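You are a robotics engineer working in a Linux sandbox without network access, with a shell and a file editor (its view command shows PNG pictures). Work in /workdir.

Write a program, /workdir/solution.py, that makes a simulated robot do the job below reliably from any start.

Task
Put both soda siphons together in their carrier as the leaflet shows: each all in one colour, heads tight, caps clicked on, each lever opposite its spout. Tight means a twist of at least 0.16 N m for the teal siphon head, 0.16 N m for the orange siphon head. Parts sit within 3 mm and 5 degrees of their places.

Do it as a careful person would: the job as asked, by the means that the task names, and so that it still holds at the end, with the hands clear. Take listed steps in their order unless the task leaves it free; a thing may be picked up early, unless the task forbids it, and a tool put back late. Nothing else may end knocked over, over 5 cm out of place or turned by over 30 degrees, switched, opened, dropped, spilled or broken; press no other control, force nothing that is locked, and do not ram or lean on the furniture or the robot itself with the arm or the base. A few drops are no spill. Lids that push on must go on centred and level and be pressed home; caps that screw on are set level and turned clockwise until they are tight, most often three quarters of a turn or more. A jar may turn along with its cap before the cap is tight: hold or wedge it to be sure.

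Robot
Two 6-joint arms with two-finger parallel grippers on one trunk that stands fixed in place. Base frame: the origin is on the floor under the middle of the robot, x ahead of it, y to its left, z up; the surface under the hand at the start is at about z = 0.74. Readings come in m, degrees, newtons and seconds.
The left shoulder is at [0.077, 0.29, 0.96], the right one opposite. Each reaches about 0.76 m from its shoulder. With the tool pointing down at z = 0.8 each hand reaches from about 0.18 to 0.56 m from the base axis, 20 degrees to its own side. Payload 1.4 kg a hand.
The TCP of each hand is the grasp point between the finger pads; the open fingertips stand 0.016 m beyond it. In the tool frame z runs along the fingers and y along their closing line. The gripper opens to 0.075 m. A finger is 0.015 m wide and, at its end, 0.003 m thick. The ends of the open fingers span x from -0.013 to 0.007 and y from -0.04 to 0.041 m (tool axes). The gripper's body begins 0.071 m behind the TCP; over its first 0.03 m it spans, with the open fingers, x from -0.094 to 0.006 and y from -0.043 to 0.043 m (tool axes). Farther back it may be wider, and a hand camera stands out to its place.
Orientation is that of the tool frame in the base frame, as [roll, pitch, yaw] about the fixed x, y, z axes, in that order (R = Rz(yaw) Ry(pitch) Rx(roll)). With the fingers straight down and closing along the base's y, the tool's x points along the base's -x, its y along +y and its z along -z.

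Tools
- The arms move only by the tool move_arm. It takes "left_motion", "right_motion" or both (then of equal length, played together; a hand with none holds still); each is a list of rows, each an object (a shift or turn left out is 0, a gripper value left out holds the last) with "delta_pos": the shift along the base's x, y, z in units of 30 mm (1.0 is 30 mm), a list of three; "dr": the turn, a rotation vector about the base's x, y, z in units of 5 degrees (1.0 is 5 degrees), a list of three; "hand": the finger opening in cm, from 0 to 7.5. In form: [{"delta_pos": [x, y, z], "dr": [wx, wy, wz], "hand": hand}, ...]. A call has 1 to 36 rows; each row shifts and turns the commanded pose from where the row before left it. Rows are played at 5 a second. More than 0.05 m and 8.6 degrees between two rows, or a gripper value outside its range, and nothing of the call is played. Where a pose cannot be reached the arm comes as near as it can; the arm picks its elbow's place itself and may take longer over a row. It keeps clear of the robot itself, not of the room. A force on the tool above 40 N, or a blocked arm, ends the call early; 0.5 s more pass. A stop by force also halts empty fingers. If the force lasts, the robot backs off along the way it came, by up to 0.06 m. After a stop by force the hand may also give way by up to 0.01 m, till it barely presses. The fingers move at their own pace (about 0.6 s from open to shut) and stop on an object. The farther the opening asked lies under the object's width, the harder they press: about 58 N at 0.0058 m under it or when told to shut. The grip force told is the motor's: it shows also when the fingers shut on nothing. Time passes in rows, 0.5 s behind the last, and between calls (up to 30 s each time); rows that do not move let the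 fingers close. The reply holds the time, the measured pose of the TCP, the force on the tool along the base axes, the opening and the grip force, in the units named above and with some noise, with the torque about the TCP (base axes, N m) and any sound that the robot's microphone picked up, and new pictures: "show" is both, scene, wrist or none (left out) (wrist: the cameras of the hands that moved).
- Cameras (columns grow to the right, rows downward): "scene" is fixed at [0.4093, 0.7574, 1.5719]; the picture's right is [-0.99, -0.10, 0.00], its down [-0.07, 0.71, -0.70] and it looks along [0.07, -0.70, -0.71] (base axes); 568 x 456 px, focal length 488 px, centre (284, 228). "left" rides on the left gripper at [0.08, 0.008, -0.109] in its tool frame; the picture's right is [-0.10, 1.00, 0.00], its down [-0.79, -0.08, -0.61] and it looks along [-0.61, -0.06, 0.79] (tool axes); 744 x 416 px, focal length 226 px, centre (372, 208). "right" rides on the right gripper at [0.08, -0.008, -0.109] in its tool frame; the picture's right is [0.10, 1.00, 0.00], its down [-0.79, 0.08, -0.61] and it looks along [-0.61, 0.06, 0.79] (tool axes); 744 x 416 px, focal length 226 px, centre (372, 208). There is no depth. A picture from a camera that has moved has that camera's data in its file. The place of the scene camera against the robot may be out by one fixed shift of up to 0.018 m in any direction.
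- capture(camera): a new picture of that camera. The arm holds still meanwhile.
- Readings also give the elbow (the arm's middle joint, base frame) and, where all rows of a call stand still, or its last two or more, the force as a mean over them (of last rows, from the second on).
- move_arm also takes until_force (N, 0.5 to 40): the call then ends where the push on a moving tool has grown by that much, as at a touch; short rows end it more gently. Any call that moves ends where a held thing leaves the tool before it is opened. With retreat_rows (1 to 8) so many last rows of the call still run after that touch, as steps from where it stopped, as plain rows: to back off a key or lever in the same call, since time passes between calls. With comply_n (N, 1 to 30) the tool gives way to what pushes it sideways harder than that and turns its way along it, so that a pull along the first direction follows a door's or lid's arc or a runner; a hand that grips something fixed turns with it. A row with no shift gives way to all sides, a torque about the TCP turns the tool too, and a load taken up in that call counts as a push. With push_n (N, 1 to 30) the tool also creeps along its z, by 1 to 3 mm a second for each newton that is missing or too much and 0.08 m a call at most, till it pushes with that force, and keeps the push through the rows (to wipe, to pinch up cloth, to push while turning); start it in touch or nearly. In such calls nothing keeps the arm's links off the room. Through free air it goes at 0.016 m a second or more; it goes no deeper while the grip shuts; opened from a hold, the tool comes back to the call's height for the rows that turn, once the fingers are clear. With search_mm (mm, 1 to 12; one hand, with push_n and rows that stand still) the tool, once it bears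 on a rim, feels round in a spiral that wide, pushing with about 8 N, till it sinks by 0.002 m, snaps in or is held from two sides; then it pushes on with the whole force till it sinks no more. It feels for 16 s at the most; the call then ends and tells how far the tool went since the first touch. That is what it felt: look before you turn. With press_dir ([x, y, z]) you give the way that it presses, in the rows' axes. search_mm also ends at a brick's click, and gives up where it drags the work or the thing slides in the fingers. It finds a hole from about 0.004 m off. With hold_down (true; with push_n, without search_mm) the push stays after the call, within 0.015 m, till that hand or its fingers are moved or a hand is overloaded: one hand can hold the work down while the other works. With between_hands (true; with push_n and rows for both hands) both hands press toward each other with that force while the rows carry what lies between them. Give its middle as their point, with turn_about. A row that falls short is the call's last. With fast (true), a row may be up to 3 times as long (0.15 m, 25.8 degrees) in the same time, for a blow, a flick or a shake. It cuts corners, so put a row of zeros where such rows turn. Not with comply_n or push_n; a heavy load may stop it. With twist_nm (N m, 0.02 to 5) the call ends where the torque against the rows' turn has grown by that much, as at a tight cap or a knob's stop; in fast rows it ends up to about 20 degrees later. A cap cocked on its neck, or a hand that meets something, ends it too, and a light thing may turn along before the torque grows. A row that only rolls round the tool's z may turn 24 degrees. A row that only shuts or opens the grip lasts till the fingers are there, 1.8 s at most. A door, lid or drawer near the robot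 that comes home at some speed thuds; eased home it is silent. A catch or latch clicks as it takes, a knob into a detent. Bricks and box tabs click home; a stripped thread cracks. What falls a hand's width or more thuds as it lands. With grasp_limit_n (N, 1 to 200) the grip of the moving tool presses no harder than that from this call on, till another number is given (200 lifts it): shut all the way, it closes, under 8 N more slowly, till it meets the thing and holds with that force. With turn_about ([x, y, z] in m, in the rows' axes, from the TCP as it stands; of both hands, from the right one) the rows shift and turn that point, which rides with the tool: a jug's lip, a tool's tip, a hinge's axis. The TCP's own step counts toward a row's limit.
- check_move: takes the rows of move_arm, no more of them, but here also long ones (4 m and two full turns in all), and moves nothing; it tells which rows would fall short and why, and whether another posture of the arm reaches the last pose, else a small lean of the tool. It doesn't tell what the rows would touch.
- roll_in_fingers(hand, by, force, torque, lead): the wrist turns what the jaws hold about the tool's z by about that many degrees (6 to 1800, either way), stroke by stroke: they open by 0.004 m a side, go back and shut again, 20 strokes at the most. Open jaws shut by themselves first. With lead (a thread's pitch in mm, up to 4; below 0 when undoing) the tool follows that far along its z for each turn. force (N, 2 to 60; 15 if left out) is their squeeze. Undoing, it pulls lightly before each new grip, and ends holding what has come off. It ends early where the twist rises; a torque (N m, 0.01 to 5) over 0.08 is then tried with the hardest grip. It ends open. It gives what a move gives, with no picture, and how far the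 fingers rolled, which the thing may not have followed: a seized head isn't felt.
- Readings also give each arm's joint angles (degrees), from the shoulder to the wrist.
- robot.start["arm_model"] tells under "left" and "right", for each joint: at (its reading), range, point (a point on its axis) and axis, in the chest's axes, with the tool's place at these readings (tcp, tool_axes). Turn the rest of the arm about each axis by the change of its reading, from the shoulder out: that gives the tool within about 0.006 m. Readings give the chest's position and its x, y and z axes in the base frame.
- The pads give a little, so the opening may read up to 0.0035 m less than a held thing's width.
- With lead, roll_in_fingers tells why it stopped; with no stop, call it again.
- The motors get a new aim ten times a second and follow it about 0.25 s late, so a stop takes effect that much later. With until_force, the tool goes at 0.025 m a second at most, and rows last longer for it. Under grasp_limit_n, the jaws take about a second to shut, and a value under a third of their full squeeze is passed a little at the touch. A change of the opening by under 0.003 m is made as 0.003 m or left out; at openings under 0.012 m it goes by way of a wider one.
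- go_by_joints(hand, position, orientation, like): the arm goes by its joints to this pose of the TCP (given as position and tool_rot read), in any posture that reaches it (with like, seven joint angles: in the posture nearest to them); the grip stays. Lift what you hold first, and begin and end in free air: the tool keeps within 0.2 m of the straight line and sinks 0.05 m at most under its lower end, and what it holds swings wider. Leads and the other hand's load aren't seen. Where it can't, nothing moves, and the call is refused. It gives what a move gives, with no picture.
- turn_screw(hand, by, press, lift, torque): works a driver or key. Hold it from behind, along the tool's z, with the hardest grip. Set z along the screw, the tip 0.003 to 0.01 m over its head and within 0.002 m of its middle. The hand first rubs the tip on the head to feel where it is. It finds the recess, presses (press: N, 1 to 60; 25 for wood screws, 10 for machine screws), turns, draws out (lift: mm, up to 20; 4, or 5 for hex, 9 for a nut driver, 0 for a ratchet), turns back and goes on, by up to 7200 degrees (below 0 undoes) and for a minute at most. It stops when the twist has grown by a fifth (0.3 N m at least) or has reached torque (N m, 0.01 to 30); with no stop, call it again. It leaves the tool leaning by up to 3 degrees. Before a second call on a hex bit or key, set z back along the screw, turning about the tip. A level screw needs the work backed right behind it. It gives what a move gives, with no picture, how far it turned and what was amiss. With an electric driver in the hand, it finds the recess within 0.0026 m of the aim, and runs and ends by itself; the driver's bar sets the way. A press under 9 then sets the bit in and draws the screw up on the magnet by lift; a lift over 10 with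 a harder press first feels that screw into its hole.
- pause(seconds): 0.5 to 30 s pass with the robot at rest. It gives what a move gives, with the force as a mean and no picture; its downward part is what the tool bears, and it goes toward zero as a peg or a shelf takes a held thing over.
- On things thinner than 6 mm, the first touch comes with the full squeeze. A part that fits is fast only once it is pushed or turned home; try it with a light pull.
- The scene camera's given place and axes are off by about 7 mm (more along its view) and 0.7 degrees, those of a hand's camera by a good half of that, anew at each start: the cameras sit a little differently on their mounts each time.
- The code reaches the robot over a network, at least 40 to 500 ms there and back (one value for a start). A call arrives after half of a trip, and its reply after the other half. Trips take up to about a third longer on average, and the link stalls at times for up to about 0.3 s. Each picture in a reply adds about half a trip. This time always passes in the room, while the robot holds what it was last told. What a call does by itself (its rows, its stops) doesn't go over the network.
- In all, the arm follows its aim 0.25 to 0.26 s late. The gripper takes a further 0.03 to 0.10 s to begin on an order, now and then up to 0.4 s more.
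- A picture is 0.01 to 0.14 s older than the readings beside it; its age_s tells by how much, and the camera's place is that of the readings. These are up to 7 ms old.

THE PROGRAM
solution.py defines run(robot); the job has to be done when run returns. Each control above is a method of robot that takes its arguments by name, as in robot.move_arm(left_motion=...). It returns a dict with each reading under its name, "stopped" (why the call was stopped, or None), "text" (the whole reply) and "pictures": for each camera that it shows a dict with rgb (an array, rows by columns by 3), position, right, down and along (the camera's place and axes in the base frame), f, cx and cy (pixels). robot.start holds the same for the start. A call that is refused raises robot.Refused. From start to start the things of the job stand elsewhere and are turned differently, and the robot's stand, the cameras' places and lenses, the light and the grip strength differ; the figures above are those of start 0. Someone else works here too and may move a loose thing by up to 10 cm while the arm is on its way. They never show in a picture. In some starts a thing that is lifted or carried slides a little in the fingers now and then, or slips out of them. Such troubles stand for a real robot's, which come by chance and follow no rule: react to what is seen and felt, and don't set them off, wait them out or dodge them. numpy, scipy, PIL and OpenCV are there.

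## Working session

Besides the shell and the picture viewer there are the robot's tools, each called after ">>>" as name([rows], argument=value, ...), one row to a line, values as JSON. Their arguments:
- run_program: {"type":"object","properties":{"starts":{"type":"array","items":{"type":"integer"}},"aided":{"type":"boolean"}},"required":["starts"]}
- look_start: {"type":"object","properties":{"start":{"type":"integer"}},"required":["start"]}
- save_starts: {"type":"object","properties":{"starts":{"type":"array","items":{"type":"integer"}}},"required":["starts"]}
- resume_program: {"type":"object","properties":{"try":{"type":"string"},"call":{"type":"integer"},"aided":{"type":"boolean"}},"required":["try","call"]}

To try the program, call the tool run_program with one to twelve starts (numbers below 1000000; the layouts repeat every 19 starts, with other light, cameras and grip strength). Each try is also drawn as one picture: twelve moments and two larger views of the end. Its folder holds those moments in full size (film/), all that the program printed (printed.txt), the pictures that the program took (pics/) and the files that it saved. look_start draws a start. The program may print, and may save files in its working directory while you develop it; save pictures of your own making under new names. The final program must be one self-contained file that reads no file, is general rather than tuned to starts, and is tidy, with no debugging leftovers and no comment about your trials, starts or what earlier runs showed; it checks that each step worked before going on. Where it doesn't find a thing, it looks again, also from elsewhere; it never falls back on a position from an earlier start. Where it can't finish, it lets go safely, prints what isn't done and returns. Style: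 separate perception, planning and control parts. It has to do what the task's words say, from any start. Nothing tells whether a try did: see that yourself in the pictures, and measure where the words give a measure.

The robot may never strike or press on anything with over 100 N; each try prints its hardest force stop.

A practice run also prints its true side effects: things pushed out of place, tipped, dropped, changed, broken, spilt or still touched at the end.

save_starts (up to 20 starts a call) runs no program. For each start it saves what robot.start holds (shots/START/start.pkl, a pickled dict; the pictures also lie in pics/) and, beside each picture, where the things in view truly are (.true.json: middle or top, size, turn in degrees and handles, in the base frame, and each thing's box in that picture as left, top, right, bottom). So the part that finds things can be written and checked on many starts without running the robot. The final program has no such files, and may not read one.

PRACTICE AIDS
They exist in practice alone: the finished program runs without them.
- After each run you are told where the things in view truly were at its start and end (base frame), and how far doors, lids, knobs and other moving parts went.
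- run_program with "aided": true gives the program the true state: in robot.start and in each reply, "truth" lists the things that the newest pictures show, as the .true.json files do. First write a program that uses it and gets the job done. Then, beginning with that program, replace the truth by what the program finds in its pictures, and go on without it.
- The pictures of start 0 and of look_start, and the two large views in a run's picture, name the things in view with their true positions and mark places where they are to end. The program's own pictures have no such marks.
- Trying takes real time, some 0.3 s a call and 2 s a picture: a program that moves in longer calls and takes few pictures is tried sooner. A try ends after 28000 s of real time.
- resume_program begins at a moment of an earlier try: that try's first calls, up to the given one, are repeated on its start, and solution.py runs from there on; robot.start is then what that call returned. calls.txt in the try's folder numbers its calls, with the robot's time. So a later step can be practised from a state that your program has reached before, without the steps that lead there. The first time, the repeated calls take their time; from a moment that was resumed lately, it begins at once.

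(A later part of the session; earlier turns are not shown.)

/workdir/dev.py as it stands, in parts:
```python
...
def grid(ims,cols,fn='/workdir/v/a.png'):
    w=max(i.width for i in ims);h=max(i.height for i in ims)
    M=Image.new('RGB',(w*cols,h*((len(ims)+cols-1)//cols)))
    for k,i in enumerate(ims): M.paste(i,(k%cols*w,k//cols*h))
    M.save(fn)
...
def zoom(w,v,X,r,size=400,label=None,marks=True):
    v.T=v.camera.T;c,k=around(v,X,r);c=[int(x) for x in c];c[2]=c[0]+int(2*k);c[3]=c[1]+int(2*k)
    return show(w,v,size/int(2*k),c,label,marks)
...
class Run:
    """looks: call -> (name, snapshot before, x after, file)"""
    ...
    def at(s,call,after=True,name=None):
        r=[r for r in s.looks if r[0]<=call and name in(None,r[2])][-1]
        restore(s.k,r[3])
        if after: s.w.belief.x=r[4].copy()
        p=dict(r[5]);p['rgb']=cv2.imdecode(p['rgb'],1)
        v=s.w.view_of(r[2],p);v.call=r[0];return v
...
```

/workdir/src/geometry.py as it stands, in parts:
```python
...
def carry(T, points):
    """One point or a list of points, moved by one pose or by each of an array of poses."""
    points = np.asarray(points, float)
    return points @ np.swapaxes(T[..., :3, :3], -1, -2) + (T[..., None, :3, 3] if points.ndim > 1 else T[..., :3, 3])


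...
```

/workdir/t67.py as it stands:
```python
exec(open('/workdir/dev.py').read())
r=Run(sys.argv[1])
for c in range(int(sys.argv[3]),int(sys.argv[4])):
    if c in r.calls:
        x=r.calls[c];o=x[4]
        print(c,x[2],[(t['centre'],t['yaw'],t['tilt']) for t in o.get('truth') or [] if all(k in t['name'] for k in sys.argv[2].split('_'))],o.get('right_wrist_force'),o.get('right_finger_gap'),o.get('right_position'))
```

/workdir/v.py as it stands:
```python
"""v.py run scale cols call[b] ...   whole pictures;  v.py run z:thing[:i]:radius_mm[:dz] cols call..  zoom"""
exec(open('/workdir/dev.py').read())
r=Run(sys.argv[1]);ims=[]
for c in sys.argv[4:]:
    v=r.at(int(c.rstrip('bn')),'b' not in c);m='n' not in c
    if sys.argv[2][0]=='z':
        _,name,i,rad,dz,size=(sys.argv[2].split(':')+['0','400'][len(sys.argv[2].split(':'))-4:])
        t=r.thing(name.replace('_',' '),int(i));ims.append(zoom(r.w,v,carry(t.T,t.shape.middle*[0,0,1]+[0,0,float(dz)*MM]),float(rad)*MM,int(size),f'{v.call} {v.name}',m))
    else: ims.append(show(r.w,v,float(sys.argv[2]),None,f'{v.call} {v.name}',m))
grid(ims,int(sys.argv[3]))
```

View /workdir/v/a.png

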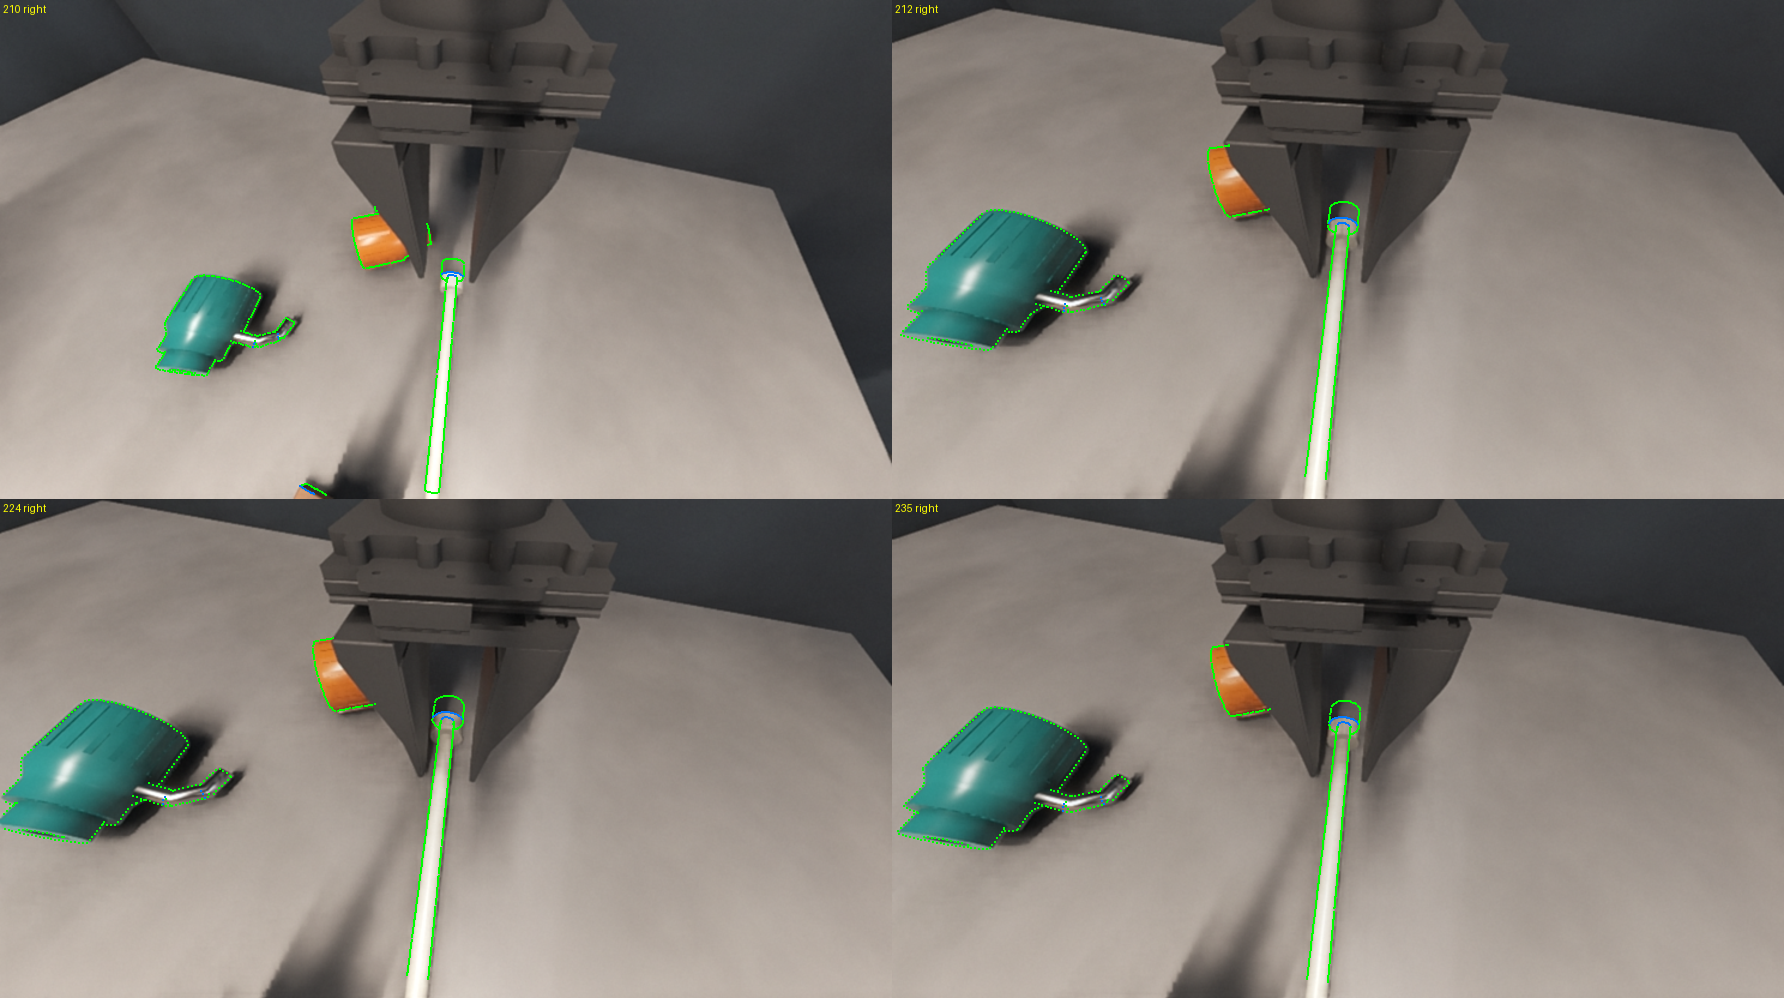

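```bash
cd /workdir && n=$(grep -n "STEP fit white tube" runs/033_start68/log.txt | sed -n 2p | cut -d: -f1); awk -v n=$n 'NR>=n' runs/033_start68/log.txt | grep -v "  run \|watching" | sed 's/  */ /g' | cut -c1-200 | sed -n 1,130p
```

```text
 211 431.6 STEP fit white tube
 211 431.6 recover 
 215 442.2 park left
 217 447.5 look right cam 0.0mm 0.00deg wtube:412/96^4.1
 217 447.5 watch left
 218 454.5 line_up right q [35. 25. 57. 49. -5. -2.]
 220 456.4 look right cam 0.0mm 0.00deg wtube:409/98^1.6
 221 456.4 look left cam 0.3mm 0.10deg wcarrier:113/99 tbottle:186/99 obottle:127/99 bstand:227/99 wtube:345/99^2.5 wtube:117/99 thead:60/99 ohead:84/99 rseal:45/98 bpin:54/99
 221 456.4 OFFSET [ 1.0 -0.4 136.8 0.0 -0.1 0.0] +- [0.5 0.7 0.3 0.2 0.2 0.2]
 222 460.3 trim 1 calls [-0.6 -0.8 5.2 -0.1 0.0 0.0] -> [-1.2 -0.6 0.3 -0.3 0.5 0.0] True
 223 462.4 enter 
 225 465.1 trim 2 calls [-1.9 1.4 4.2 0.0 -0.0 0.0] -> [-0.1 0.1 -1.1 -0.0 -0.4 -0.2] True
 226 465.1 look right cam 0.0mm 0.00deg wtube:406/97
 227 465.1 look left cam 0.3mm 0.03deg wcarrier:112/99 tbottle:183/98 obottle:124/99 bstand:227/98 wtube:347/99 wtube:117/99 thead:58/98 ohead:82/98 rseal:48/98 bpin:54/99
 227 465.1 OFFSET [ -0.2 -0.0 132.6 0.5 0.3 -0.0] +- [0.4 0.7 0.3 0.2 0.2 0.2]
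 232 472.7 look right cam 0.0mm 0.00deg wtube:407/97
 233 472.7 look left cam 0.2mm 0.03deg wcarrier:110/98 tbottle:183/97 obottle:128/98 bstand:227/97 wtube:340/99 wtube:117/99 thead:58/99 ohead:82/98 rseal:50/97 bpin:54/99
 233 472.7 OFFSET [ -0.9 0.3 125.3 0.9 1.0 -0.0] +- [0.4 0.7 0.3 0.2 0.2 0.2]
 233 472.7 entered [ -0.9 0.3 125.3 0.9 1.0 -0.0]
 233 472.7 push_home 
 236 482.8 look right cam 1.3mm 0.14deg rseal:39/99^1.7 MISSED:teal bottle MISSED:white tube
 236 482.8 SETBACK the white tube isn't where it was
 236 482.8 STEP fit white tube
 236 482.8 recover 
 238 490.9 search teal bottle
 238 490.9 shows_in teal bottle in wood carrier
 238 490.9 watch left
 239 490.9 look scene cam 1.1mm 0.06deg wcarrier:223/98 bstand:153/99 wtube:38/96 thead:86/99 tcap:36/99 MISSED:white tube
 239 490.9 watch left
 240 490.9 look scene cam 0.6mm 0.03deg wcarrier:223/98 bstand:153/99 wtube:38/96 thead:84/99 tcap:36/99 MISSED:white tube
 240 490.9 shows False
 241 490.9 look scene cam 0.5mm 0.02deg wcarrier:246/98 bstand:153/99 wtube:38/96 thead:84/99 tcap:36/99 MISSED:white tube
 242 490.9 look left cam 0.1mm 0.04deg wcarrier:144/77^4.4 obottle:132/77^5.2 bstand:232/98^3.3 wtube:117/99^3.3 thead:58/98^6.3 ohead:82/97 bpin:54/99 MISSED:white tube
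 243 490.9 look right cam 0.0mm 0.00deg MISSED:white tube
 243 490.9 find teal bottle ['0.09/0'] [ 0.5 -0.1 0.74]
 243 490.9 watch left
 245 501.3 look left cam 1.5mm 0.19deg wcarrier:368/86^3.4 obottle:119/99^3.5 bstand:300/99^2.6 wtube:162/97^2.6 thead:94/97^4.0 ohead:117/96^2.1 rseal:45/99^3.7 bpin:88/99^1.8 MISSED:white tube
 245 501.3 find teal bottle [] None
 245 501.3 watch left
 247 507.7 look left cam 1.4mm 0.15deg wcarrier:601/94^1.3 obottle:157/98^1.4 bstand:44/99^1.3 ocap:54/99^1.4 rseal:72/99^1.6 bpin:84/97^1.3 MISSED:white tube
 247 507.7 find teal bottle ['0.10/0'] [ 0.51 -0.07 0.74]
 247 507.7 watch left
 249 513.0 look left cam 0.7mm 0.13deg wcarrier:479/95^1.2 obottle:84/99^1.3 bstand:288/99^1.7 wtube:140/98^1.7 thead:107/98^2.5 ohead:74/96^2.1 tcap:52/99 ocap:45/99^1.7 rseal:40/98^1.3 bpin:82/99^2.
 249 513.0 find teal bottle ['0.14/0'] [ 0.51 -0.07 0.74]
 249 513.0 watch left
 251 519.9 look left cam 1.3mm 0.19deg wcarrier:476/85 obottle:148/87 bstand:358/99 wtube:176/97^1.0 thead:116/99^1.8 ohead:115/98^1.4 rseal:48/99^1.1 MISSED:white tube
 251 519.9 find teal bottle ['0.08/0'] [ 0.51 -0.07 0.74]
 253 525.7 look left cam 0.4mm 0.09deg wcarrier:292/87^2.5 bstand:52/99 tcap:45/99 bpin:44/99 MISSED:white tube
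 253 525.7 find teal bottle ['0.02/90'] [ 0.54 -0.17 0.78]
 253 525.7 park right
 256 538.4 look left cam 1.2mm 0.14deg wcarrier:508/86^1.4 obottle:137/88^1.3 bstand:334/99 wtube:188/96 thead:123/98^1.3 ohead:119/98^1.1 tcap:106/99 rseal:50/99^1.5 bpin:66/99 MISSED:white tube
 256 538.4 find teal bottle ['0.08/90'] [ 0.53 -0.17 0.78]
 256 538.4 watch left
 258 543.4 look left cam 1.1mm 0.11deg bstand:293/99^1.7 wtube:220/99^1.7 thead:72/98^2.1 ohead:119/98^1.9 bpin:105/99^2.0 MISSED:wood carrier MISSED:orange bottle MISSED:white tube
 258 543.4 find teal bottle ['0.08/90'] [ 0.59 -0.08 0.78]
 260 549.6 look left cam 0.2mm 0.09deg wcarrier:311/64 MISSED:orange bottle MISSED:white tube
 260 549.6 find teal bottle ['0.11/90', '0.07/90'] [ 0.53 -0.17 0.78]
 260 549.6 watch left
 262 555.5 look left cam 0.3mm 0.05deg wcarrier:297/86 obottle:178/99 bstand:250/99 wtube:150/98 thead:84/99^1.1 ohead:94/99 ocap:50/99 rseal:64/99 bpin:81/99 MISSED:white tube
 262 555.5 find teal bottle ['0.06/0'] [ 0.52 -0.02 0.74]
 262 555.5 park left
 265 570.1 look left cam 0.8mm 0.05deg wcarrier:336/97 obottle:28/99 tcap:48/99 bpin:48/99 MISSED:white tube
 265 570.1 find teal bottle ['0.35/0'] [ 0.51 -0.03 0.74]
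 265 570.1 put_aside 
 265 570.1 set_down white tube right lean 45 at [0.26 0.31 0.75] q [ 47. 68. 67. 28. 40. -109.]
 267 574.7 park left
 271 590.2 look right cam 0.0mm 0.00deg wtube:407/95^7.3
 273 593.8 look right cam 0.0mm 0.00deg wtube:409/95
 274 596.1 trim 1 calls [ 0.8 1.5 -1.9 0.3 -0.3 0.1] -> [-0.4 0.3 -0.3 0.4 0.4 0.3] True
 275 597.4 TEXT ['heard: thud']
 275 597.4 fingers (0.0325,) 32.5
 277 600.1 look right cam 2.4mm 0.21deg wtube:369/97^4.8
 277 600.1 take white tube left lean 83 at [0.26 0.31 0.75] q [-29. 38. 112. 36. 3. -27.]
 279 603.7 park right
 283 619.8 look left cam 0.4mm 0.04deg wtube:341/97^1.7
 283 619.8 trim 0 calls [ 0.3 -1.5 2.9 0.2 -0.1 -0.4] -> [ 0.3 -1.5 2.9 0.2 -0.1 -0.4] True
 285 623.6 look left cam 0.5mm 0.03deg wtube:439/97
 297 640.1 trim 12 calls [ 1.3 0.2 -3.6 -0.3 -0.5 0.1] -> [-1.3 0.9 -1.3 -0.8 -0.9 0.0] False
 298 643.3 fingers (0, 20) 0.0
 298 643.3 SETBACK the fingers missed the white tube
 298 643.3 STEP fit white tube
 298 643.3 recover 
 300 647.0 fingers (np.float64(0.034),) 33.9
 301 650.1 take white tube left lean 83 at [0.26 0.31 0.74] q [-29. 37. 112. 36. 3. -27.]
 305 655.1 look left cam 0.1mm 0.01deg wtube:343/97
 305 655.1 trim 0 calls [ 1.1 1.5 1.0 -0.2 -0.1 -0.0] -> [ 1.1 1.5 1.0 -0.2 -0.1 -0.0] True
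 307 659.0 look left cam 0.4mm 0.02deg wtube:439/97
 311 664.9 trim 4 calls [ 1.9 0.7 -3.8 -0.5 -0.4 0.1] -> [ 0.9 0.4 -0.9 -0.5 -0.4 0.3] True
 312 667.7 fingers (0, 20) 0.0
 312 667.7 SETBACK the fingers missed the white tube
 312 667.7 STEP fit white tube
 312 667.7 recover 
 314 671.4 fingers (np.float64(0.034),) 33.9
 315 674.6 take white tube left lean 83 at [0.26 0.31 0.74] q [-29. 37. 112. 36. 3. -28.]
 319 679.5 look left cam 0.2mm 0.00deg wtube:316/97^11.7
 320 681.6 trim 1 calls [-4.4 11.0 0.9 -0.2 -0.3 0.3] -> [ 2.1 -1.5 2.3 -1.9 -2.0 -0.1] True
 322 684.6 look left cam 0.3mm 0.03deg wtube:439/88
 323 686.6 trim 1 calls [ 0.9 -0.2 -3.6 -0.5 -0.4 0.0] -> [ 0.5 0.1 -0.5 -0.5 -0.4 0.2] True
 324 688.9 fingers (0, 20) 16.8
 326 692.1 look left cam 0.0mm 0.00deg wtube:388/99^13.5
 329 702.4 TEXT ['heard: thud']
 330 702.4 look left cam 0.0mm 0.00deg wtube:395/99^7.6
 330 702.4 watch right
 331 708.4 line_up left q [-40. 11. 111. -22. 10. 5.]
 333 710.3 look left cam 0.0mm 0.00deg wtube:399/99^3.9
 334 710.3 look right cam 0.9mm 0.13deg obottle:145/99^1.1 wtube:388/87^4.9 rseal:169/99 MISSED:teal bottle MISSED:red seal
 334 710.3 OFFSET [ -6.2 4.7 135.0 -0.8 -0.5 -0.0] +- [1.1 1.1 0.3 0.2 0.2 0.1]
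 342 722.9 trim 8 calls [ 7.2 -3.0 7.0 0.7 0.7 0.0] -> [-0.9 1.4 -2.4 1.3 1.9 -0.0] False
 343 725.2 enter 
 348 731.8 trim 5 calls [-1.0 -0.9 2.1 0.3 0.1 0.0] -> [ 0.4 0.2 -0.3 0.2 0.1 0.0] True
 349 731.8 look left cam 0.0mm 0.00deg wtube:415/99 MISSED:teal bottle MISSED:red seal
 349 731.8 SETBACK the teal bottle isn't where it was
 349 731.8 STEP fit teal bottle
 349 731.8 recover 
 351 737.0 search teal bottle
 351 737.0 shows_in teal bottle in wood carrier
 351 737.0 watch right
 352 737.0 look scene cam 0.9mm 0.07deg wcarrier:152/98 bstand:144/99 wtube:36/99 thead:86/99^1.1 tcap:36/99 bpin:34/99 MISSED:red seal
 352 737.0 watch right
 353 737.0 look scene cam 0.2mm 0.02deg wcarrier:152/98 bstand:144/99 wtube:36/99 thead:86/99 tcap:36/99 bpin:34/99 MISSED:red seal
 353 737.0 shows False
 354 737.0 look scene cam 0.1mm 0.01deg wcarrier:152/98 bstand:144/99 wtube:36/99 thead:86/99 tcap:36/99 bpin:34/99
 355 737.0 look left cam 0.0mm 0.00deg wtube:412/99
 356 737.0 look right cam 0.4mm 0.02deg obottle:138/99 wtube:300/98^1.5 rseal:165/99
 356 737.0 find teal bottle [] None
 356 737.0 watch right
 358 746.6 look right cam 0.6mm 0.06deg wcarrier:207/66 obottle:213/99 wtube:220/99^1.0 tcap:58/99 rseal:118/99 MISSED:brass pin
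 358 746.6 find teal bottle ['0.35/0'] [0.51 0.03 0.74]
 358 746.6 put_aside 
 358 746.6 set_down white tube left lean 81 at [0.28 0.3 0.74] q [-0. 50. 88. 48. 0. 4.]
```

```bash
cd /workdir && n=$(grep -n "STEP fit white tube" runs/033_start68/log.txt | sed -n 1p | cut -d: -f1); awk -v n=$n 'NR>=n' runs/033_start68/log.txt | grep -v "watching" | sed 's/  */ /g' | cut -c1-200 | sed -n 1,45p; python3 t67.py 033_start68 "dip tube" 196 240 | cut -c1-200; python3 v.py 033_start68 0.8 3 198 200 203 209 210 217 233 236 242
```

```text
 174 355.2 STEP fit white tube
 174 355.2 take white tube right lean 45 at [ 0.36 -0.22 0.75] q [ 17. -18. 149. 2. -1. 2.]
 177 367.0 run right 28 rows miss [-0.1 -0. 0.2 0. 0. 0.1] [-0.5 -0.8 -1.1 -0.1 0.1 -0.0]
 178 367.0 look right cam 0.5mm 0.13deg wcarrier:450/96^1.0 tbottle:161/88 obottle:156/99 wtube:218/98 wtube:63/97^1.0 tcap:125/99 ocap:93/99^1.3 rseal:40/98 rseal:45/99 bpin:64/99^1.1
 178 367.0 trim 0 calls [ 1.9 -0.0 1.0 0.2 -0.3 0.1] -> [ 1.9 -0.0 1.0 0.2 -0.3 0.1] True
 179 371.5 run right 7 rows miss [ 0.1 -0.1 0.2 0. -0.2 -0.1] [-1.0 -0.2 -0.9 -0.1 0.1 -0.1]
 180 371.5 look right cam 0.8mm 0.08deg wcarrier:424/96 tbottle:169/87 obottle:89/99 bstand:205/99 wtube:339/76 wtube:415/96 tcap:132/99 ocap:62/99 rseal:32/87 rseal:40/99 bpin:58/99
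 182 375.6 trim 2 calls [ 1.6 0.1 -3.9 0.2 -0.1 -0.2] -> [ 0.6 -0.0 -0.0 0.4 -0.5 -0.1] True
 183 378.3 fingers (0, 20) 16.5
 184 381.5 run right 8 rows miss [ 0. -0. 0.3 0.1 0. -0. ] [-1.2 -0.1 -1.7 -0.0 0.3 0.0]
 185 381.5 look right cam 0.2mm 0.08deg wcarrier:458/96 tbottle:155/88 obottle:97/98 wtube:408/98^1.0 wtube:66/99 tcap:123/99 ocap:92/99 rseal:42/97 bpin:64/99
 187 385.5 park left
 188 391.5 run left 22 rows miss [-0.2 0.1 0.1 0.1 0. 0.1] [ 0.1 -1.2 -1.4 -0.2 0.2 -0.1]
 189 398.6 run right 27 rows miss [-0.1 0. 0.2 0.1 -0. 0. ] [-0.1 -1.0 -2.1 -0.2 0.3 -0.1]
 190 398.6 look right cam 0.0mm 0.00deg wtube:407/96
 190 398.6 watch left
 191 404.7 run left 18 rows miss [ 0.1 0.1 0.2 -0.4 0.1 0.1] [ 0.6 0.6 -1.3 0.0 -0.0 0.2]
 191 404.7 line_up right q [35. 27. 55. 51. -5. -2.]
 192 406.6 run right 2 rows miss [-0. 0.3 0.3 0.2 0. 0.1] [-0.3 -0.6 -5.0 -0.5 0.6 0.0]
 193 406.6 look right cam 0.2mm 0.02deg wtube:401/99
 194 406.6 look left cam 0.5mm 0.08deg wcarrier:111/99 tbottle:181/99 obottle:106/99 bstand:230/99 wtube:297/99^2.4 wtube:150/98 thead:69/98 ohead:106/99 rseal:66/99 rseal:42/98 bpin:82/99
 194 406.6 OFFSET [ -5.1 3.3 136.2 1.4 1.5 -0.0] +- [0.3 0.3 0.3 0.2 0.2 0.2]
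 195 409.9 trim 1 calls [ 4.6 4.0 5.7 1.1 -1.7 0.0] -> [ 0.4 0.2 -0.7 0.3 -0.7 0.0] True
 196 412.2 run right 3 rows miss [-0.1 0.3 0.4 -0.1 0.2 -0. ] [ 0.3 -0.2 -4.6 -0.2 0.5 -0.0]
 196 412.2 enter 
 197 413.6 trim 1 calls [-1.2 0.7 -1.7 -0.2 -0.5 0.0] -> [-0.1 0.4 -0.2 -0.0 -0.3 -0.0] True
 198 413.6 look right cam 0.0mm 0.00deg wtube:407/98
 199 413.6 look left cam 0.2mm 0.02deg wcarrier:115/99 tbottle:181/99 obottle:106/99 bstand:230/99 wtube:299/99 wtube:150/99 thead:69/98 ohead:106/98 rseal:54/99 rseal:42/97 bpin:81/98
 199 413.6 OFFSET [ 0.4 -0.8 133.7 0.1 -0.0 0.0] +- [0.3 0.5 0.2 0.2 0.2 0.2]
 203 420.4 trim 4 calls [ 0.6 0.1 0.3 0.1 -0.1 0.0] -> [ 0.1 -0.1 0.2 0.3 -0.3 -0.2] True
 204 420.4 look right cam 0.0mm 0.00deg wtube:401/96
 205 420.4 look left cam 0.2mm 0.01deg wcarrier:115/99 tbottle:178/99 obottle:109/99 bstand:230/98 wtube:301/99 wtube:150/99 thead:64/98 ohead:106/97 rseal:54/99 rseal:42/98 bpin:81/99
 205 420.4 OFFSET [ 0.3 -0.0 133.5 0.4 -0.1 0.0] +- [0.3 0.5 0.2 0.2 0.2 0.2]
 208 424.7 look right cam 0.3mm 0.04deg wtube:405/86 rseal:38/99
 209 424.7 look left cam 0.1mm 0.01deg wcarrier:112/97 tbottle:181/99 obottle:106/98 bstand:230/98 wtube:279/99 wtube:150/98 thead:64/98 ohead:106/98 rseal:52/99 rseal:42/98 bpin:81/99
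 209 424.7 OFFSET [ -0.3 0.7 123.6 1.3 0.7 -0.0] +- [0.3 0.3 0.2 0.2 0.2 0.2]
 209 424.7 entered [ -0.3 0.7 123.6 1.3 0.7 -0.0]
 209 424.7 push_home 
 210 431.6 run right 18 rows miss [ 0. 0. -0.3 0.4 0.1 -0.1] [-0.5 0.6 0.7 0.0 0.2 0.1]
 211 431.6 look right cam 1.0mm 0.22deg wcarrier:98/99^1.1 tbottle:307/99^1.1 obottle:173/98^1.0 rseal:31/99^1.1 rseal:171/99 bpin:126/99^1.5 MISSED:white tube
 211 431.6 SETBACK the white tube isn't where it was
 211 431.6 STEP fit white tube
 211 431.6 recover 
 213 439.7 run right 14 rows miss [ 0.1 0.3 -0.3 0.1 0. -0.1] [ 0.4 1.3 -0.6 0.0 0.1 0.1]
 215 442.2 park left
196 move_arm [([0.501, -0.019, 0.988], -106.0, 1), ([0.336, -0.272, 0.819], -118.0, 0)] [-0.2, 0.2, 0.0] 0.0165 [0.4949, -0.0151, 1.0754]
197 move_arm [([0.502, -0.019, 0.99], -106.0, 0), ([0.336, -0.272, 0.819], -118.0, 0)] [-1.0, -1.2, -1.1] 0.0165 [0.4954, -0.0152, 1.0769]
198 capture [([0.502, -0.019, 0.99], -106.0, 0), ([0.336, -0.272, 0.819], -118.0, 0)] None None None
199 capture [([0.502, -0.019, 0.99], -106.0, 0), ([0.336, -0.272, 0.819], -118.0, 0)] None None None
200 move_arm [([0.502, -0.019, 0.99], -106.0, 0), ([0.336, -0.272, 0.819], -118.0, 0)] [-1.8, -1.4, -1.7] 0.0165 [0.4955, -0.0154, 1.0769]
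201 move_arm [([0.502, -0.018, 0.99], -106.0, 0), ([0.336, -0.272, 0.819], -118.0, 0)] [-1.7, -0.9, -1.8] 0.0165 [0.4956, -0.0154, 1.077]
202 move_arm [([0.501, -0.019, 0.989], -106.0, 1), ([0.336, -0.272, 0.819], -118.0, 0)] [-1.8, -1.2, -1.7] 0.0165 [0.4949, -0.0158, 1.0762]
203 move_arm [([0.501, -0.019, 0.99], -106.0, 1), ([0.336, -0.272, 0.819], -118.0, 0)] [-0.9, -1.3, -1.3] 0.0165 [0.4954, -0.0156, 1.0768]
204 capture [([0.501, -0.019, 0.99], -106.0, 1), ([0.336, -0.272, 0.819], -118.0, 0)] None None None
205 capture [([0.501, -0.019, 0.99], -106.0, 1), ([0.336, -0.272, 0.819], -118.0, 0)] None None None
206 move_arm [([0.502, -0.019, 0.985], -106.0, 1), ([0.336, -0.272, 0.819], -118.0, 0)] [-2.6, -1.6, -2.2] 0.0165 [0.4964, -0.015, 1.0718]
207 move_arm [([0.502, -0.018, 0.98], -106.0, 2), ([0.336, -0.272, 0.819], -118.0, 0)] [-0.3, -0.2, 0.0] 0.0165 [0.4974, -0.0147, 1.0668]
208 capture [([0.502, -0.018, 0.98], -106.0, 2), ([0.336, -0.272, 0.819], -118.0, 0)] None None None
209 capture [([0.502, -0.018, 0.98], -106.0, 2), ([0.336, -0.272, 0.819], -118.0, 0)] None None None
210 move_arm [([0.501, -0.019, 0.857], -106.0, 0), ([0.336, -0.272, 0.819], -118.0, 0)] [0.3, 0.0, -1.0] 0.0165 [0.4936, -0.0131, 0.9441]
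211 capture [([0.501, -0.019, 0.857], -106.0, 0), ([0.336, -0.272, 0.819], -118.0, 0)] None None None
212 pause [([0.501, -0.019, 0.857], -106.0, 0), ([0.336, -0.272, 0.819], -118.0, 0)] [0.2, 0.5, -0.2] 0.0165 [0.4936, -0.013, 0.9441]
213 move_arm [([0.501, -0.019, 1.01], -106.0, 0), ([0.336, -0.272, 0.819], -118.0, 0)] [-1.5, -2.5, -2.2] 0.0165 [0.4936, -0.0144, 1.0974]
214 pause [([0.501, -0.019, 1.01], -106.0, 0), ([0.336, -0.272, 0.819], -118.0, 0)] [-1.3, -1.8, -2.6] 0.0165 [0.4936, -0.0144, 1.0975]
215 go_by_joints [([0.501, -0.019, 1.01], -106.0, 0), ([0.336, -0.272, 0.819], -118.0, 0)] [-0.1, -0.2, -0.1] 0.0165 [0.494, -0.0149, 1.0975]
216 move_arm [([0.501, -0.019, 1.01], -106.0, 0), ([0.336, -0.272, 0.819], -118.0, 0)] [1.5, 0.8, 0.6] 0.0165 [0.4939, -0.0148, 1.0975]
217 capture [([0.501, -0.019, 1.01], -106.0, 0), ([0.336, -0.272, 0.819], -118.0, 0)] None None None
218 move_arm [([0.501, -0.019, 1.01], -106.0, 0), ([0.336, -0.272, 0.819], -118.0, 0)] [0.3, 0.6, -0.2] 0.0165 [0.4939, -0.0152, 1.0975]
219 move_arm [([0.502, -0.018, 0.997], -106.0, 0), ([0.336, -0.272, 0.819], -118.0, 0)] [0.2, 0.6, -0.9] 0.0165 [0.4947, -0.0142, 1.0842]
220 capture [([0.502, -0.018, 0.997], -106.0, 0), ([0.336, -0.272, 0.819], -118.0, 0)] None None None
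221 capture [([0.502, -0.018, 0.997], -106.0, 0), ([0.336, -0.272, 0.819], -118.0, 0)] None None None
222 move_arm [([0.502, -0.019, 1.002], -106.0, 0), ([0.336, -0.272, 0.819], -118.0, 0)] [-2.7, -0.7, -1.0] 0.0165 [0.4941, -0.0153, 1.0891]
223 move_arm [([0.5, -0.02, 0.998], -106.0, 0), ([0.336, -0.272, 0.819], -118.0, 0)] [-0.2, -0.2, -0.2] 0.0165 [0.4929, -0.0159, 1.0852]
224 move_arm [([0.502, -0.019, 0.991], -106.0, 1), ([0.336, -0.272, 0.819], -118.0, 0)] [-0.9, 0.8, -1.7] 0.0165 [0.4959, -0.0145, 1.0778]
225 move_arm [([0.501, -0.018, 0.993], -106.0, 1), ([0.336, -0.272, 0.819], -118.0, 0)] [0.9, 0.7, 1.3] 0.0165 [0.4955, -0.0147, 1.0797]
226 capture [([0.501, -0.018, 0.993], -106.0, 1), ([0.336, -0.272, 0.819], -118.0, 0)] None None None
227 capture [([0.501, -0.018, 0.993], -106.0, 1), ([0.336, -0.272, 0.819], -118.0, 0)] None None None
228 move_arm [([0.502, -0.018, 0.988], -106.0, 1), ([0.336, -0.272, 0.819], -118.0, 0)] [-0.7, -1.6, -2.4] 0.0165 [0.4966, -0.0147, 1.0745]
229 move_arm [([0.502, -0.018, 0.986], -106.0, 1), ([0.336, -0.272, 0.819], -118.0, 0)] [0.6, 1.1, 1.4] 0.0165 [0.4968, -0.0145, 1.0733]
230 move_arm [([0.502, -0.018, 0.986], -106.0, 1), ([0.336, -0.272, 0.819], -118.0, 0)] [3.7, 3.2, 3.0] 0.0165 [0.4968, -0.0144, 1.0728]
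231 move_arm [([0.502, -0.018, 0.986], -106.0, 1), ([0.336, -0.272, 0.819], -118.0, 0)] [2.9, 1.1, 2.0] 0.0165 [0.4967, -0.014, 1.0725]
232 capture [([0.502, -0.018, 0.986], -106.0, 1), ([0.336, -0.272, 0.819], -118.0, 0)] None None None
233 capture [([0.502, -0.018, 0.986], -106.0, 1), ([0.336, -0.272, 0.819], -118.0, 0)] None None None
234 move_arm [([0.462, -0.04, 0.922], -76.0, 75), ([0.336, -0.272, 0.819], -118.0, 0)] [4.3, 3.0, -0.5] 0.0165 [0.5096, -0.0052, 0.9579]
235 move_arm [([0.461, -0.04, 0.922], -77.0, 74), ([0.336, -0.272, 0.819], -118.0, 0)] [2.3, 1.8, 1.0] 0.0165 [0.5083, -0.0061, 0.9593]
236 capture [([0.461, -0.04, 0.923], -77.0, 74), ([0.336, -0.272, 0.819], -118.0, 0)] None None None
237 pause [([0.451, -0.048, 0.918], -73.0, 79), ([0.336, -0.272, 0.819], -118.0, 0)] [0.7, 1.4, 0.6] 0.0165 [0.4998, -0.0121, 0.9507]
238 move_arm [([0.45, -0.048, 1.063], -72.0, 79), ([0.336, -0.272, 0.819], -118.0, 0)] [-3.8, -2.4, -4.3] 0.0165 [0.4989, -0.0137, 1.0939]
239 capture [([0.45, -0.048, 1.063], -72.0, 79), ([0.336, -0.272, 0.819], -118.0, 0)] None None None
```

View /workdir/v/a.png

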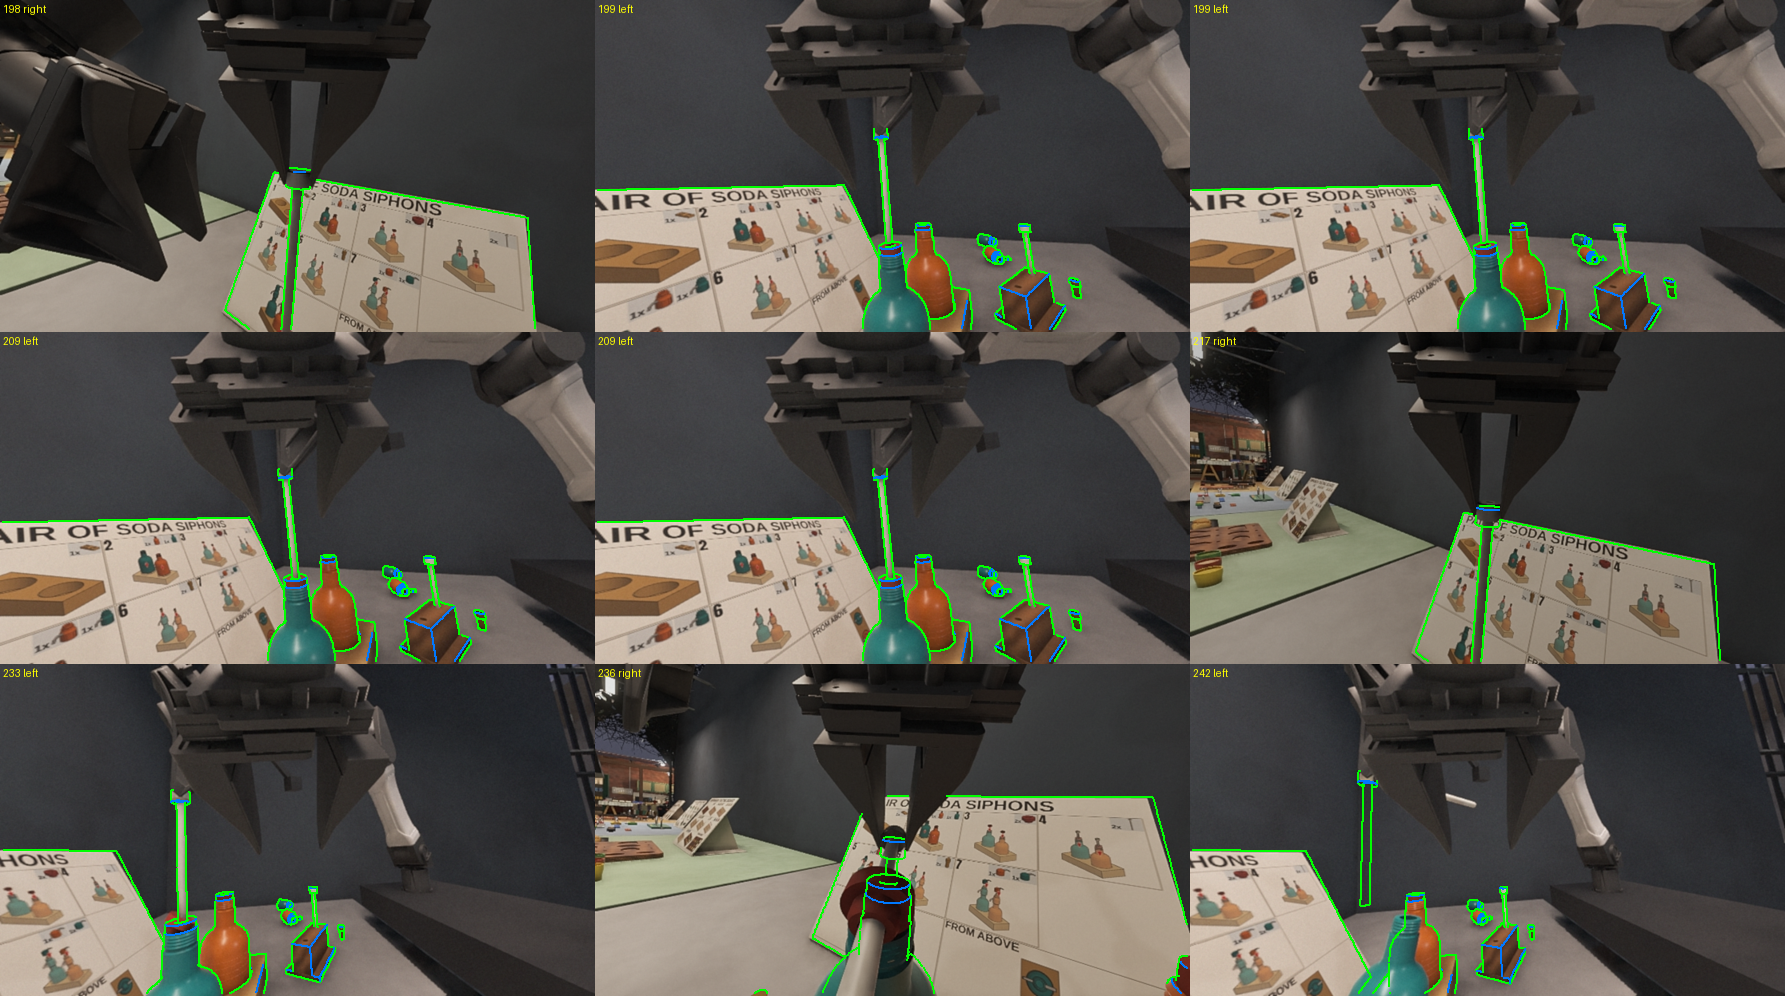

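```bash
cd /workdir && cat > t85.py <<'E'
exec(open('/workdir/dev.py').read())
r=Run('033_start68');ims=[]
for c,m in((205,1),(205,0),(209,1),(209,0),(211,1),(211,0),(227,1),(227,0),(233,1),(233,0),(242,0),(245,0)):
    v=r.at(c);w=r.w;X=carry(w.bottles[0].T,(0,0,0.165 if c<240 else 0.1))
    ims.append(zoom(w,v,X,0.03 if c<240 else 0.12,400,f'{c} {v.name}',m))
grid(ims,4)
E
python3 t85.py; python3 t67.py 033_start68 "teal siphon bottle" 226 248 | cut -c1-150;  python3 t67.py 033_start68 "seal" 226 240 | cut -c1-150
```

```text
226 capture [([0.501, -0.019, 0.829], -9.0, 0)] None None None
227 capture [([0.501, -0.019, 0.829], -9.0, 0)] None None None
228 move_arm [([0.501, -0.019, 0.829], -9.0, 0)] [-0.7, -1.6, -2.4] 0.0165 [0.4966, -0.0147, 1.0745]
229 move_arm [([0.501, -0.019, 0.829], -9.0, 0)] [0.6, 1.1, 1.4] 0.0165 [0.4968, -0.0145, 1.0733]
230 move_arm [([0.501, -0.019, 0.829], -9.0, 0)] [3.7, 3.2, 3.0] 0.0165 [0.4968, -0.0144, 1.0728]
231 move_arm [([0.501, -0.019, 0.829], -9.0, 0)] [2.9, 1.1, 2.0] 0.0165 [0.4967, -0.014, 1.0725]
232 capture [([0.501, -0.019, 0.829], -9.0, 0)] None None None
233 capture [([0.501, -0.019, 0.829], -9.0, 0)] None None None
234 move_arm [([0.486, -0.027, 0.836], -16.0, 15)] [4.3, 3.0, -0.5] 0.0165 [0.5096, -0.0052, 0.9579]
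235 move_arm [([0.486, -0.027, 0.836], -16.0, 15)] [2.3, 1.8, 1.0] 0.0165 [0.5083, -0.0061, 0.9593]
236 capture [([0.486, -0.027, 0.836], -16.0, 14)] None None None
237 pause [([0.487, -0.026, 0.837], -16.0, 14)] [0.7, 1.4, 0.6] 0.0165 [0.4998, -0.0121, 0.9507]
238 move_arm [([0.487, -0.026, 0.837], -16.0, 14)] [-3.8, -2.4, -4.3] 0.0165 [0.4989, -0.0137, 1.0939]
239 capture [([0.487, -0.026, 0.837], -16.0, 14)] None None None
240 capture [([0.487, -0.026, 0.837], -16.0, 14)] None None None
241 capture [([0.487, -0.026, 0.837], -16.0, 14)] None None None
242 capture [([0.487, -0.026, 0.837], -16.0, 14)] None None None
243 capture [([0.487, -0.026, 0.837], -16.0, 14)] None None None
244 move_arm [([0.487, -0.026, 0.837], -16.0, 14)] [0.0, -0.4, -1.0] 0.0165 [0.4989, -0.0129, 1.095]
245 capture [([0.487, -0.026, 0.837], -16.0, 14)] None None None
246 move_arm [([0.487, -0.026, 0.837], -16.0, 14)] [-0.6, 0.0, -0.5] 0.0165 [0.4989, -0.0128, 1.0952]
247 capture [([0.487, -0.026, 0.837], -16.0, 14)] None None None
226 capture [([0.501, -0.143, 0.908], -25.0, 0), ([0.503, -0.018, 0.913], 43.0, 34)] None None None
227 capture [([0.501, -0.143, 0.908], -25.0, 0), ([0.503, -0.018, 0.913], 43.0, 34)] None None None
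228 move_arm [([0.501, -0.143, 0.908], -25.0, 0), ([0.503, -0.018, 0.913], 43.0, 33)] [-0.7, -1.6, -2.4] 0.0165 [0.4966, -0.0147, 1.0745]
229 move_arm [([0.501, -0.143, 0.908], -25.0, 0), ([0.503, -0.018, 0.913], 43.0, 33)] [0.6, 1.1, 1.4] 0.0165 [0.4968, -0.0145, 1.0733]
230 move_arm [([0.501, -0.143, 0.908], -25.0, 0), ([0.503, -0.018, 0.913], 43.0, 33)] [3.7, 3.2, 3.0] 0.0165 [0.4968, -0.0144, 1.0728]
231 move_arm [([0.501, -0.143, 0.908], -25.0, 0), ([0.503, -0.018, 0.913], 43.0, 33)] [2.9, 1.1, 2.0] 0.0165 [0.4967, -0.014, 1.0725]
232 capture [([0.501, -0.143, 0.908], -25.0, 0), ([0.503, -0.018, 0.913], 43.0, 33)] None None None
233 capture [([0.501, -0.143, 0.908], -25.0, 0), ([0.503, -0.018, 0.913], 43.0, 33)] None None None
234 move_arm [([0.498, -0.143, 0.908], -26.0, 1), ([0.457, -0.043, 0.92], 42.0, 67)] [4.3, 3.0, -0.5] 0.0165 [0.5096, -0.0052, 0.9579]
235 move_arm [([0.5, -0.143, 0.908], -25.0, 0), ([0.456, -0.043, 0.921], 40.0, 66)] [2.3, 1.8, 1.0] 0.0165 [0.5083, -0.0061, 0.9593]
236 capture [([0.5, -0.143, 0.908], -25.0, 0), ([0.456, -0.043, 0.921], 40.0, 66)] None None None
237 pause [([0.5, -0.143, 0.908], -25.0, 0), ([0.447, -0.049, 0.916], 79.0, 79)] [0.7, 1.4, 0.6] 0.0165 [0.4998, -0.0121, 0.9507]
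238 move_arm [([0.5, -0.143, 0.908], -25.0, 0), ([0.447, -0.05, 1.061], 80.0, 79)] [-3.8, -2.4, -4.3] 0.0165 [0.4989, -0.0137, 1.0939]
239 capture [([0.5, -0.143, 0.908], -25.0, 0), ([0.447, -0.05, 1.061], 80.0, 79)] None None None
```

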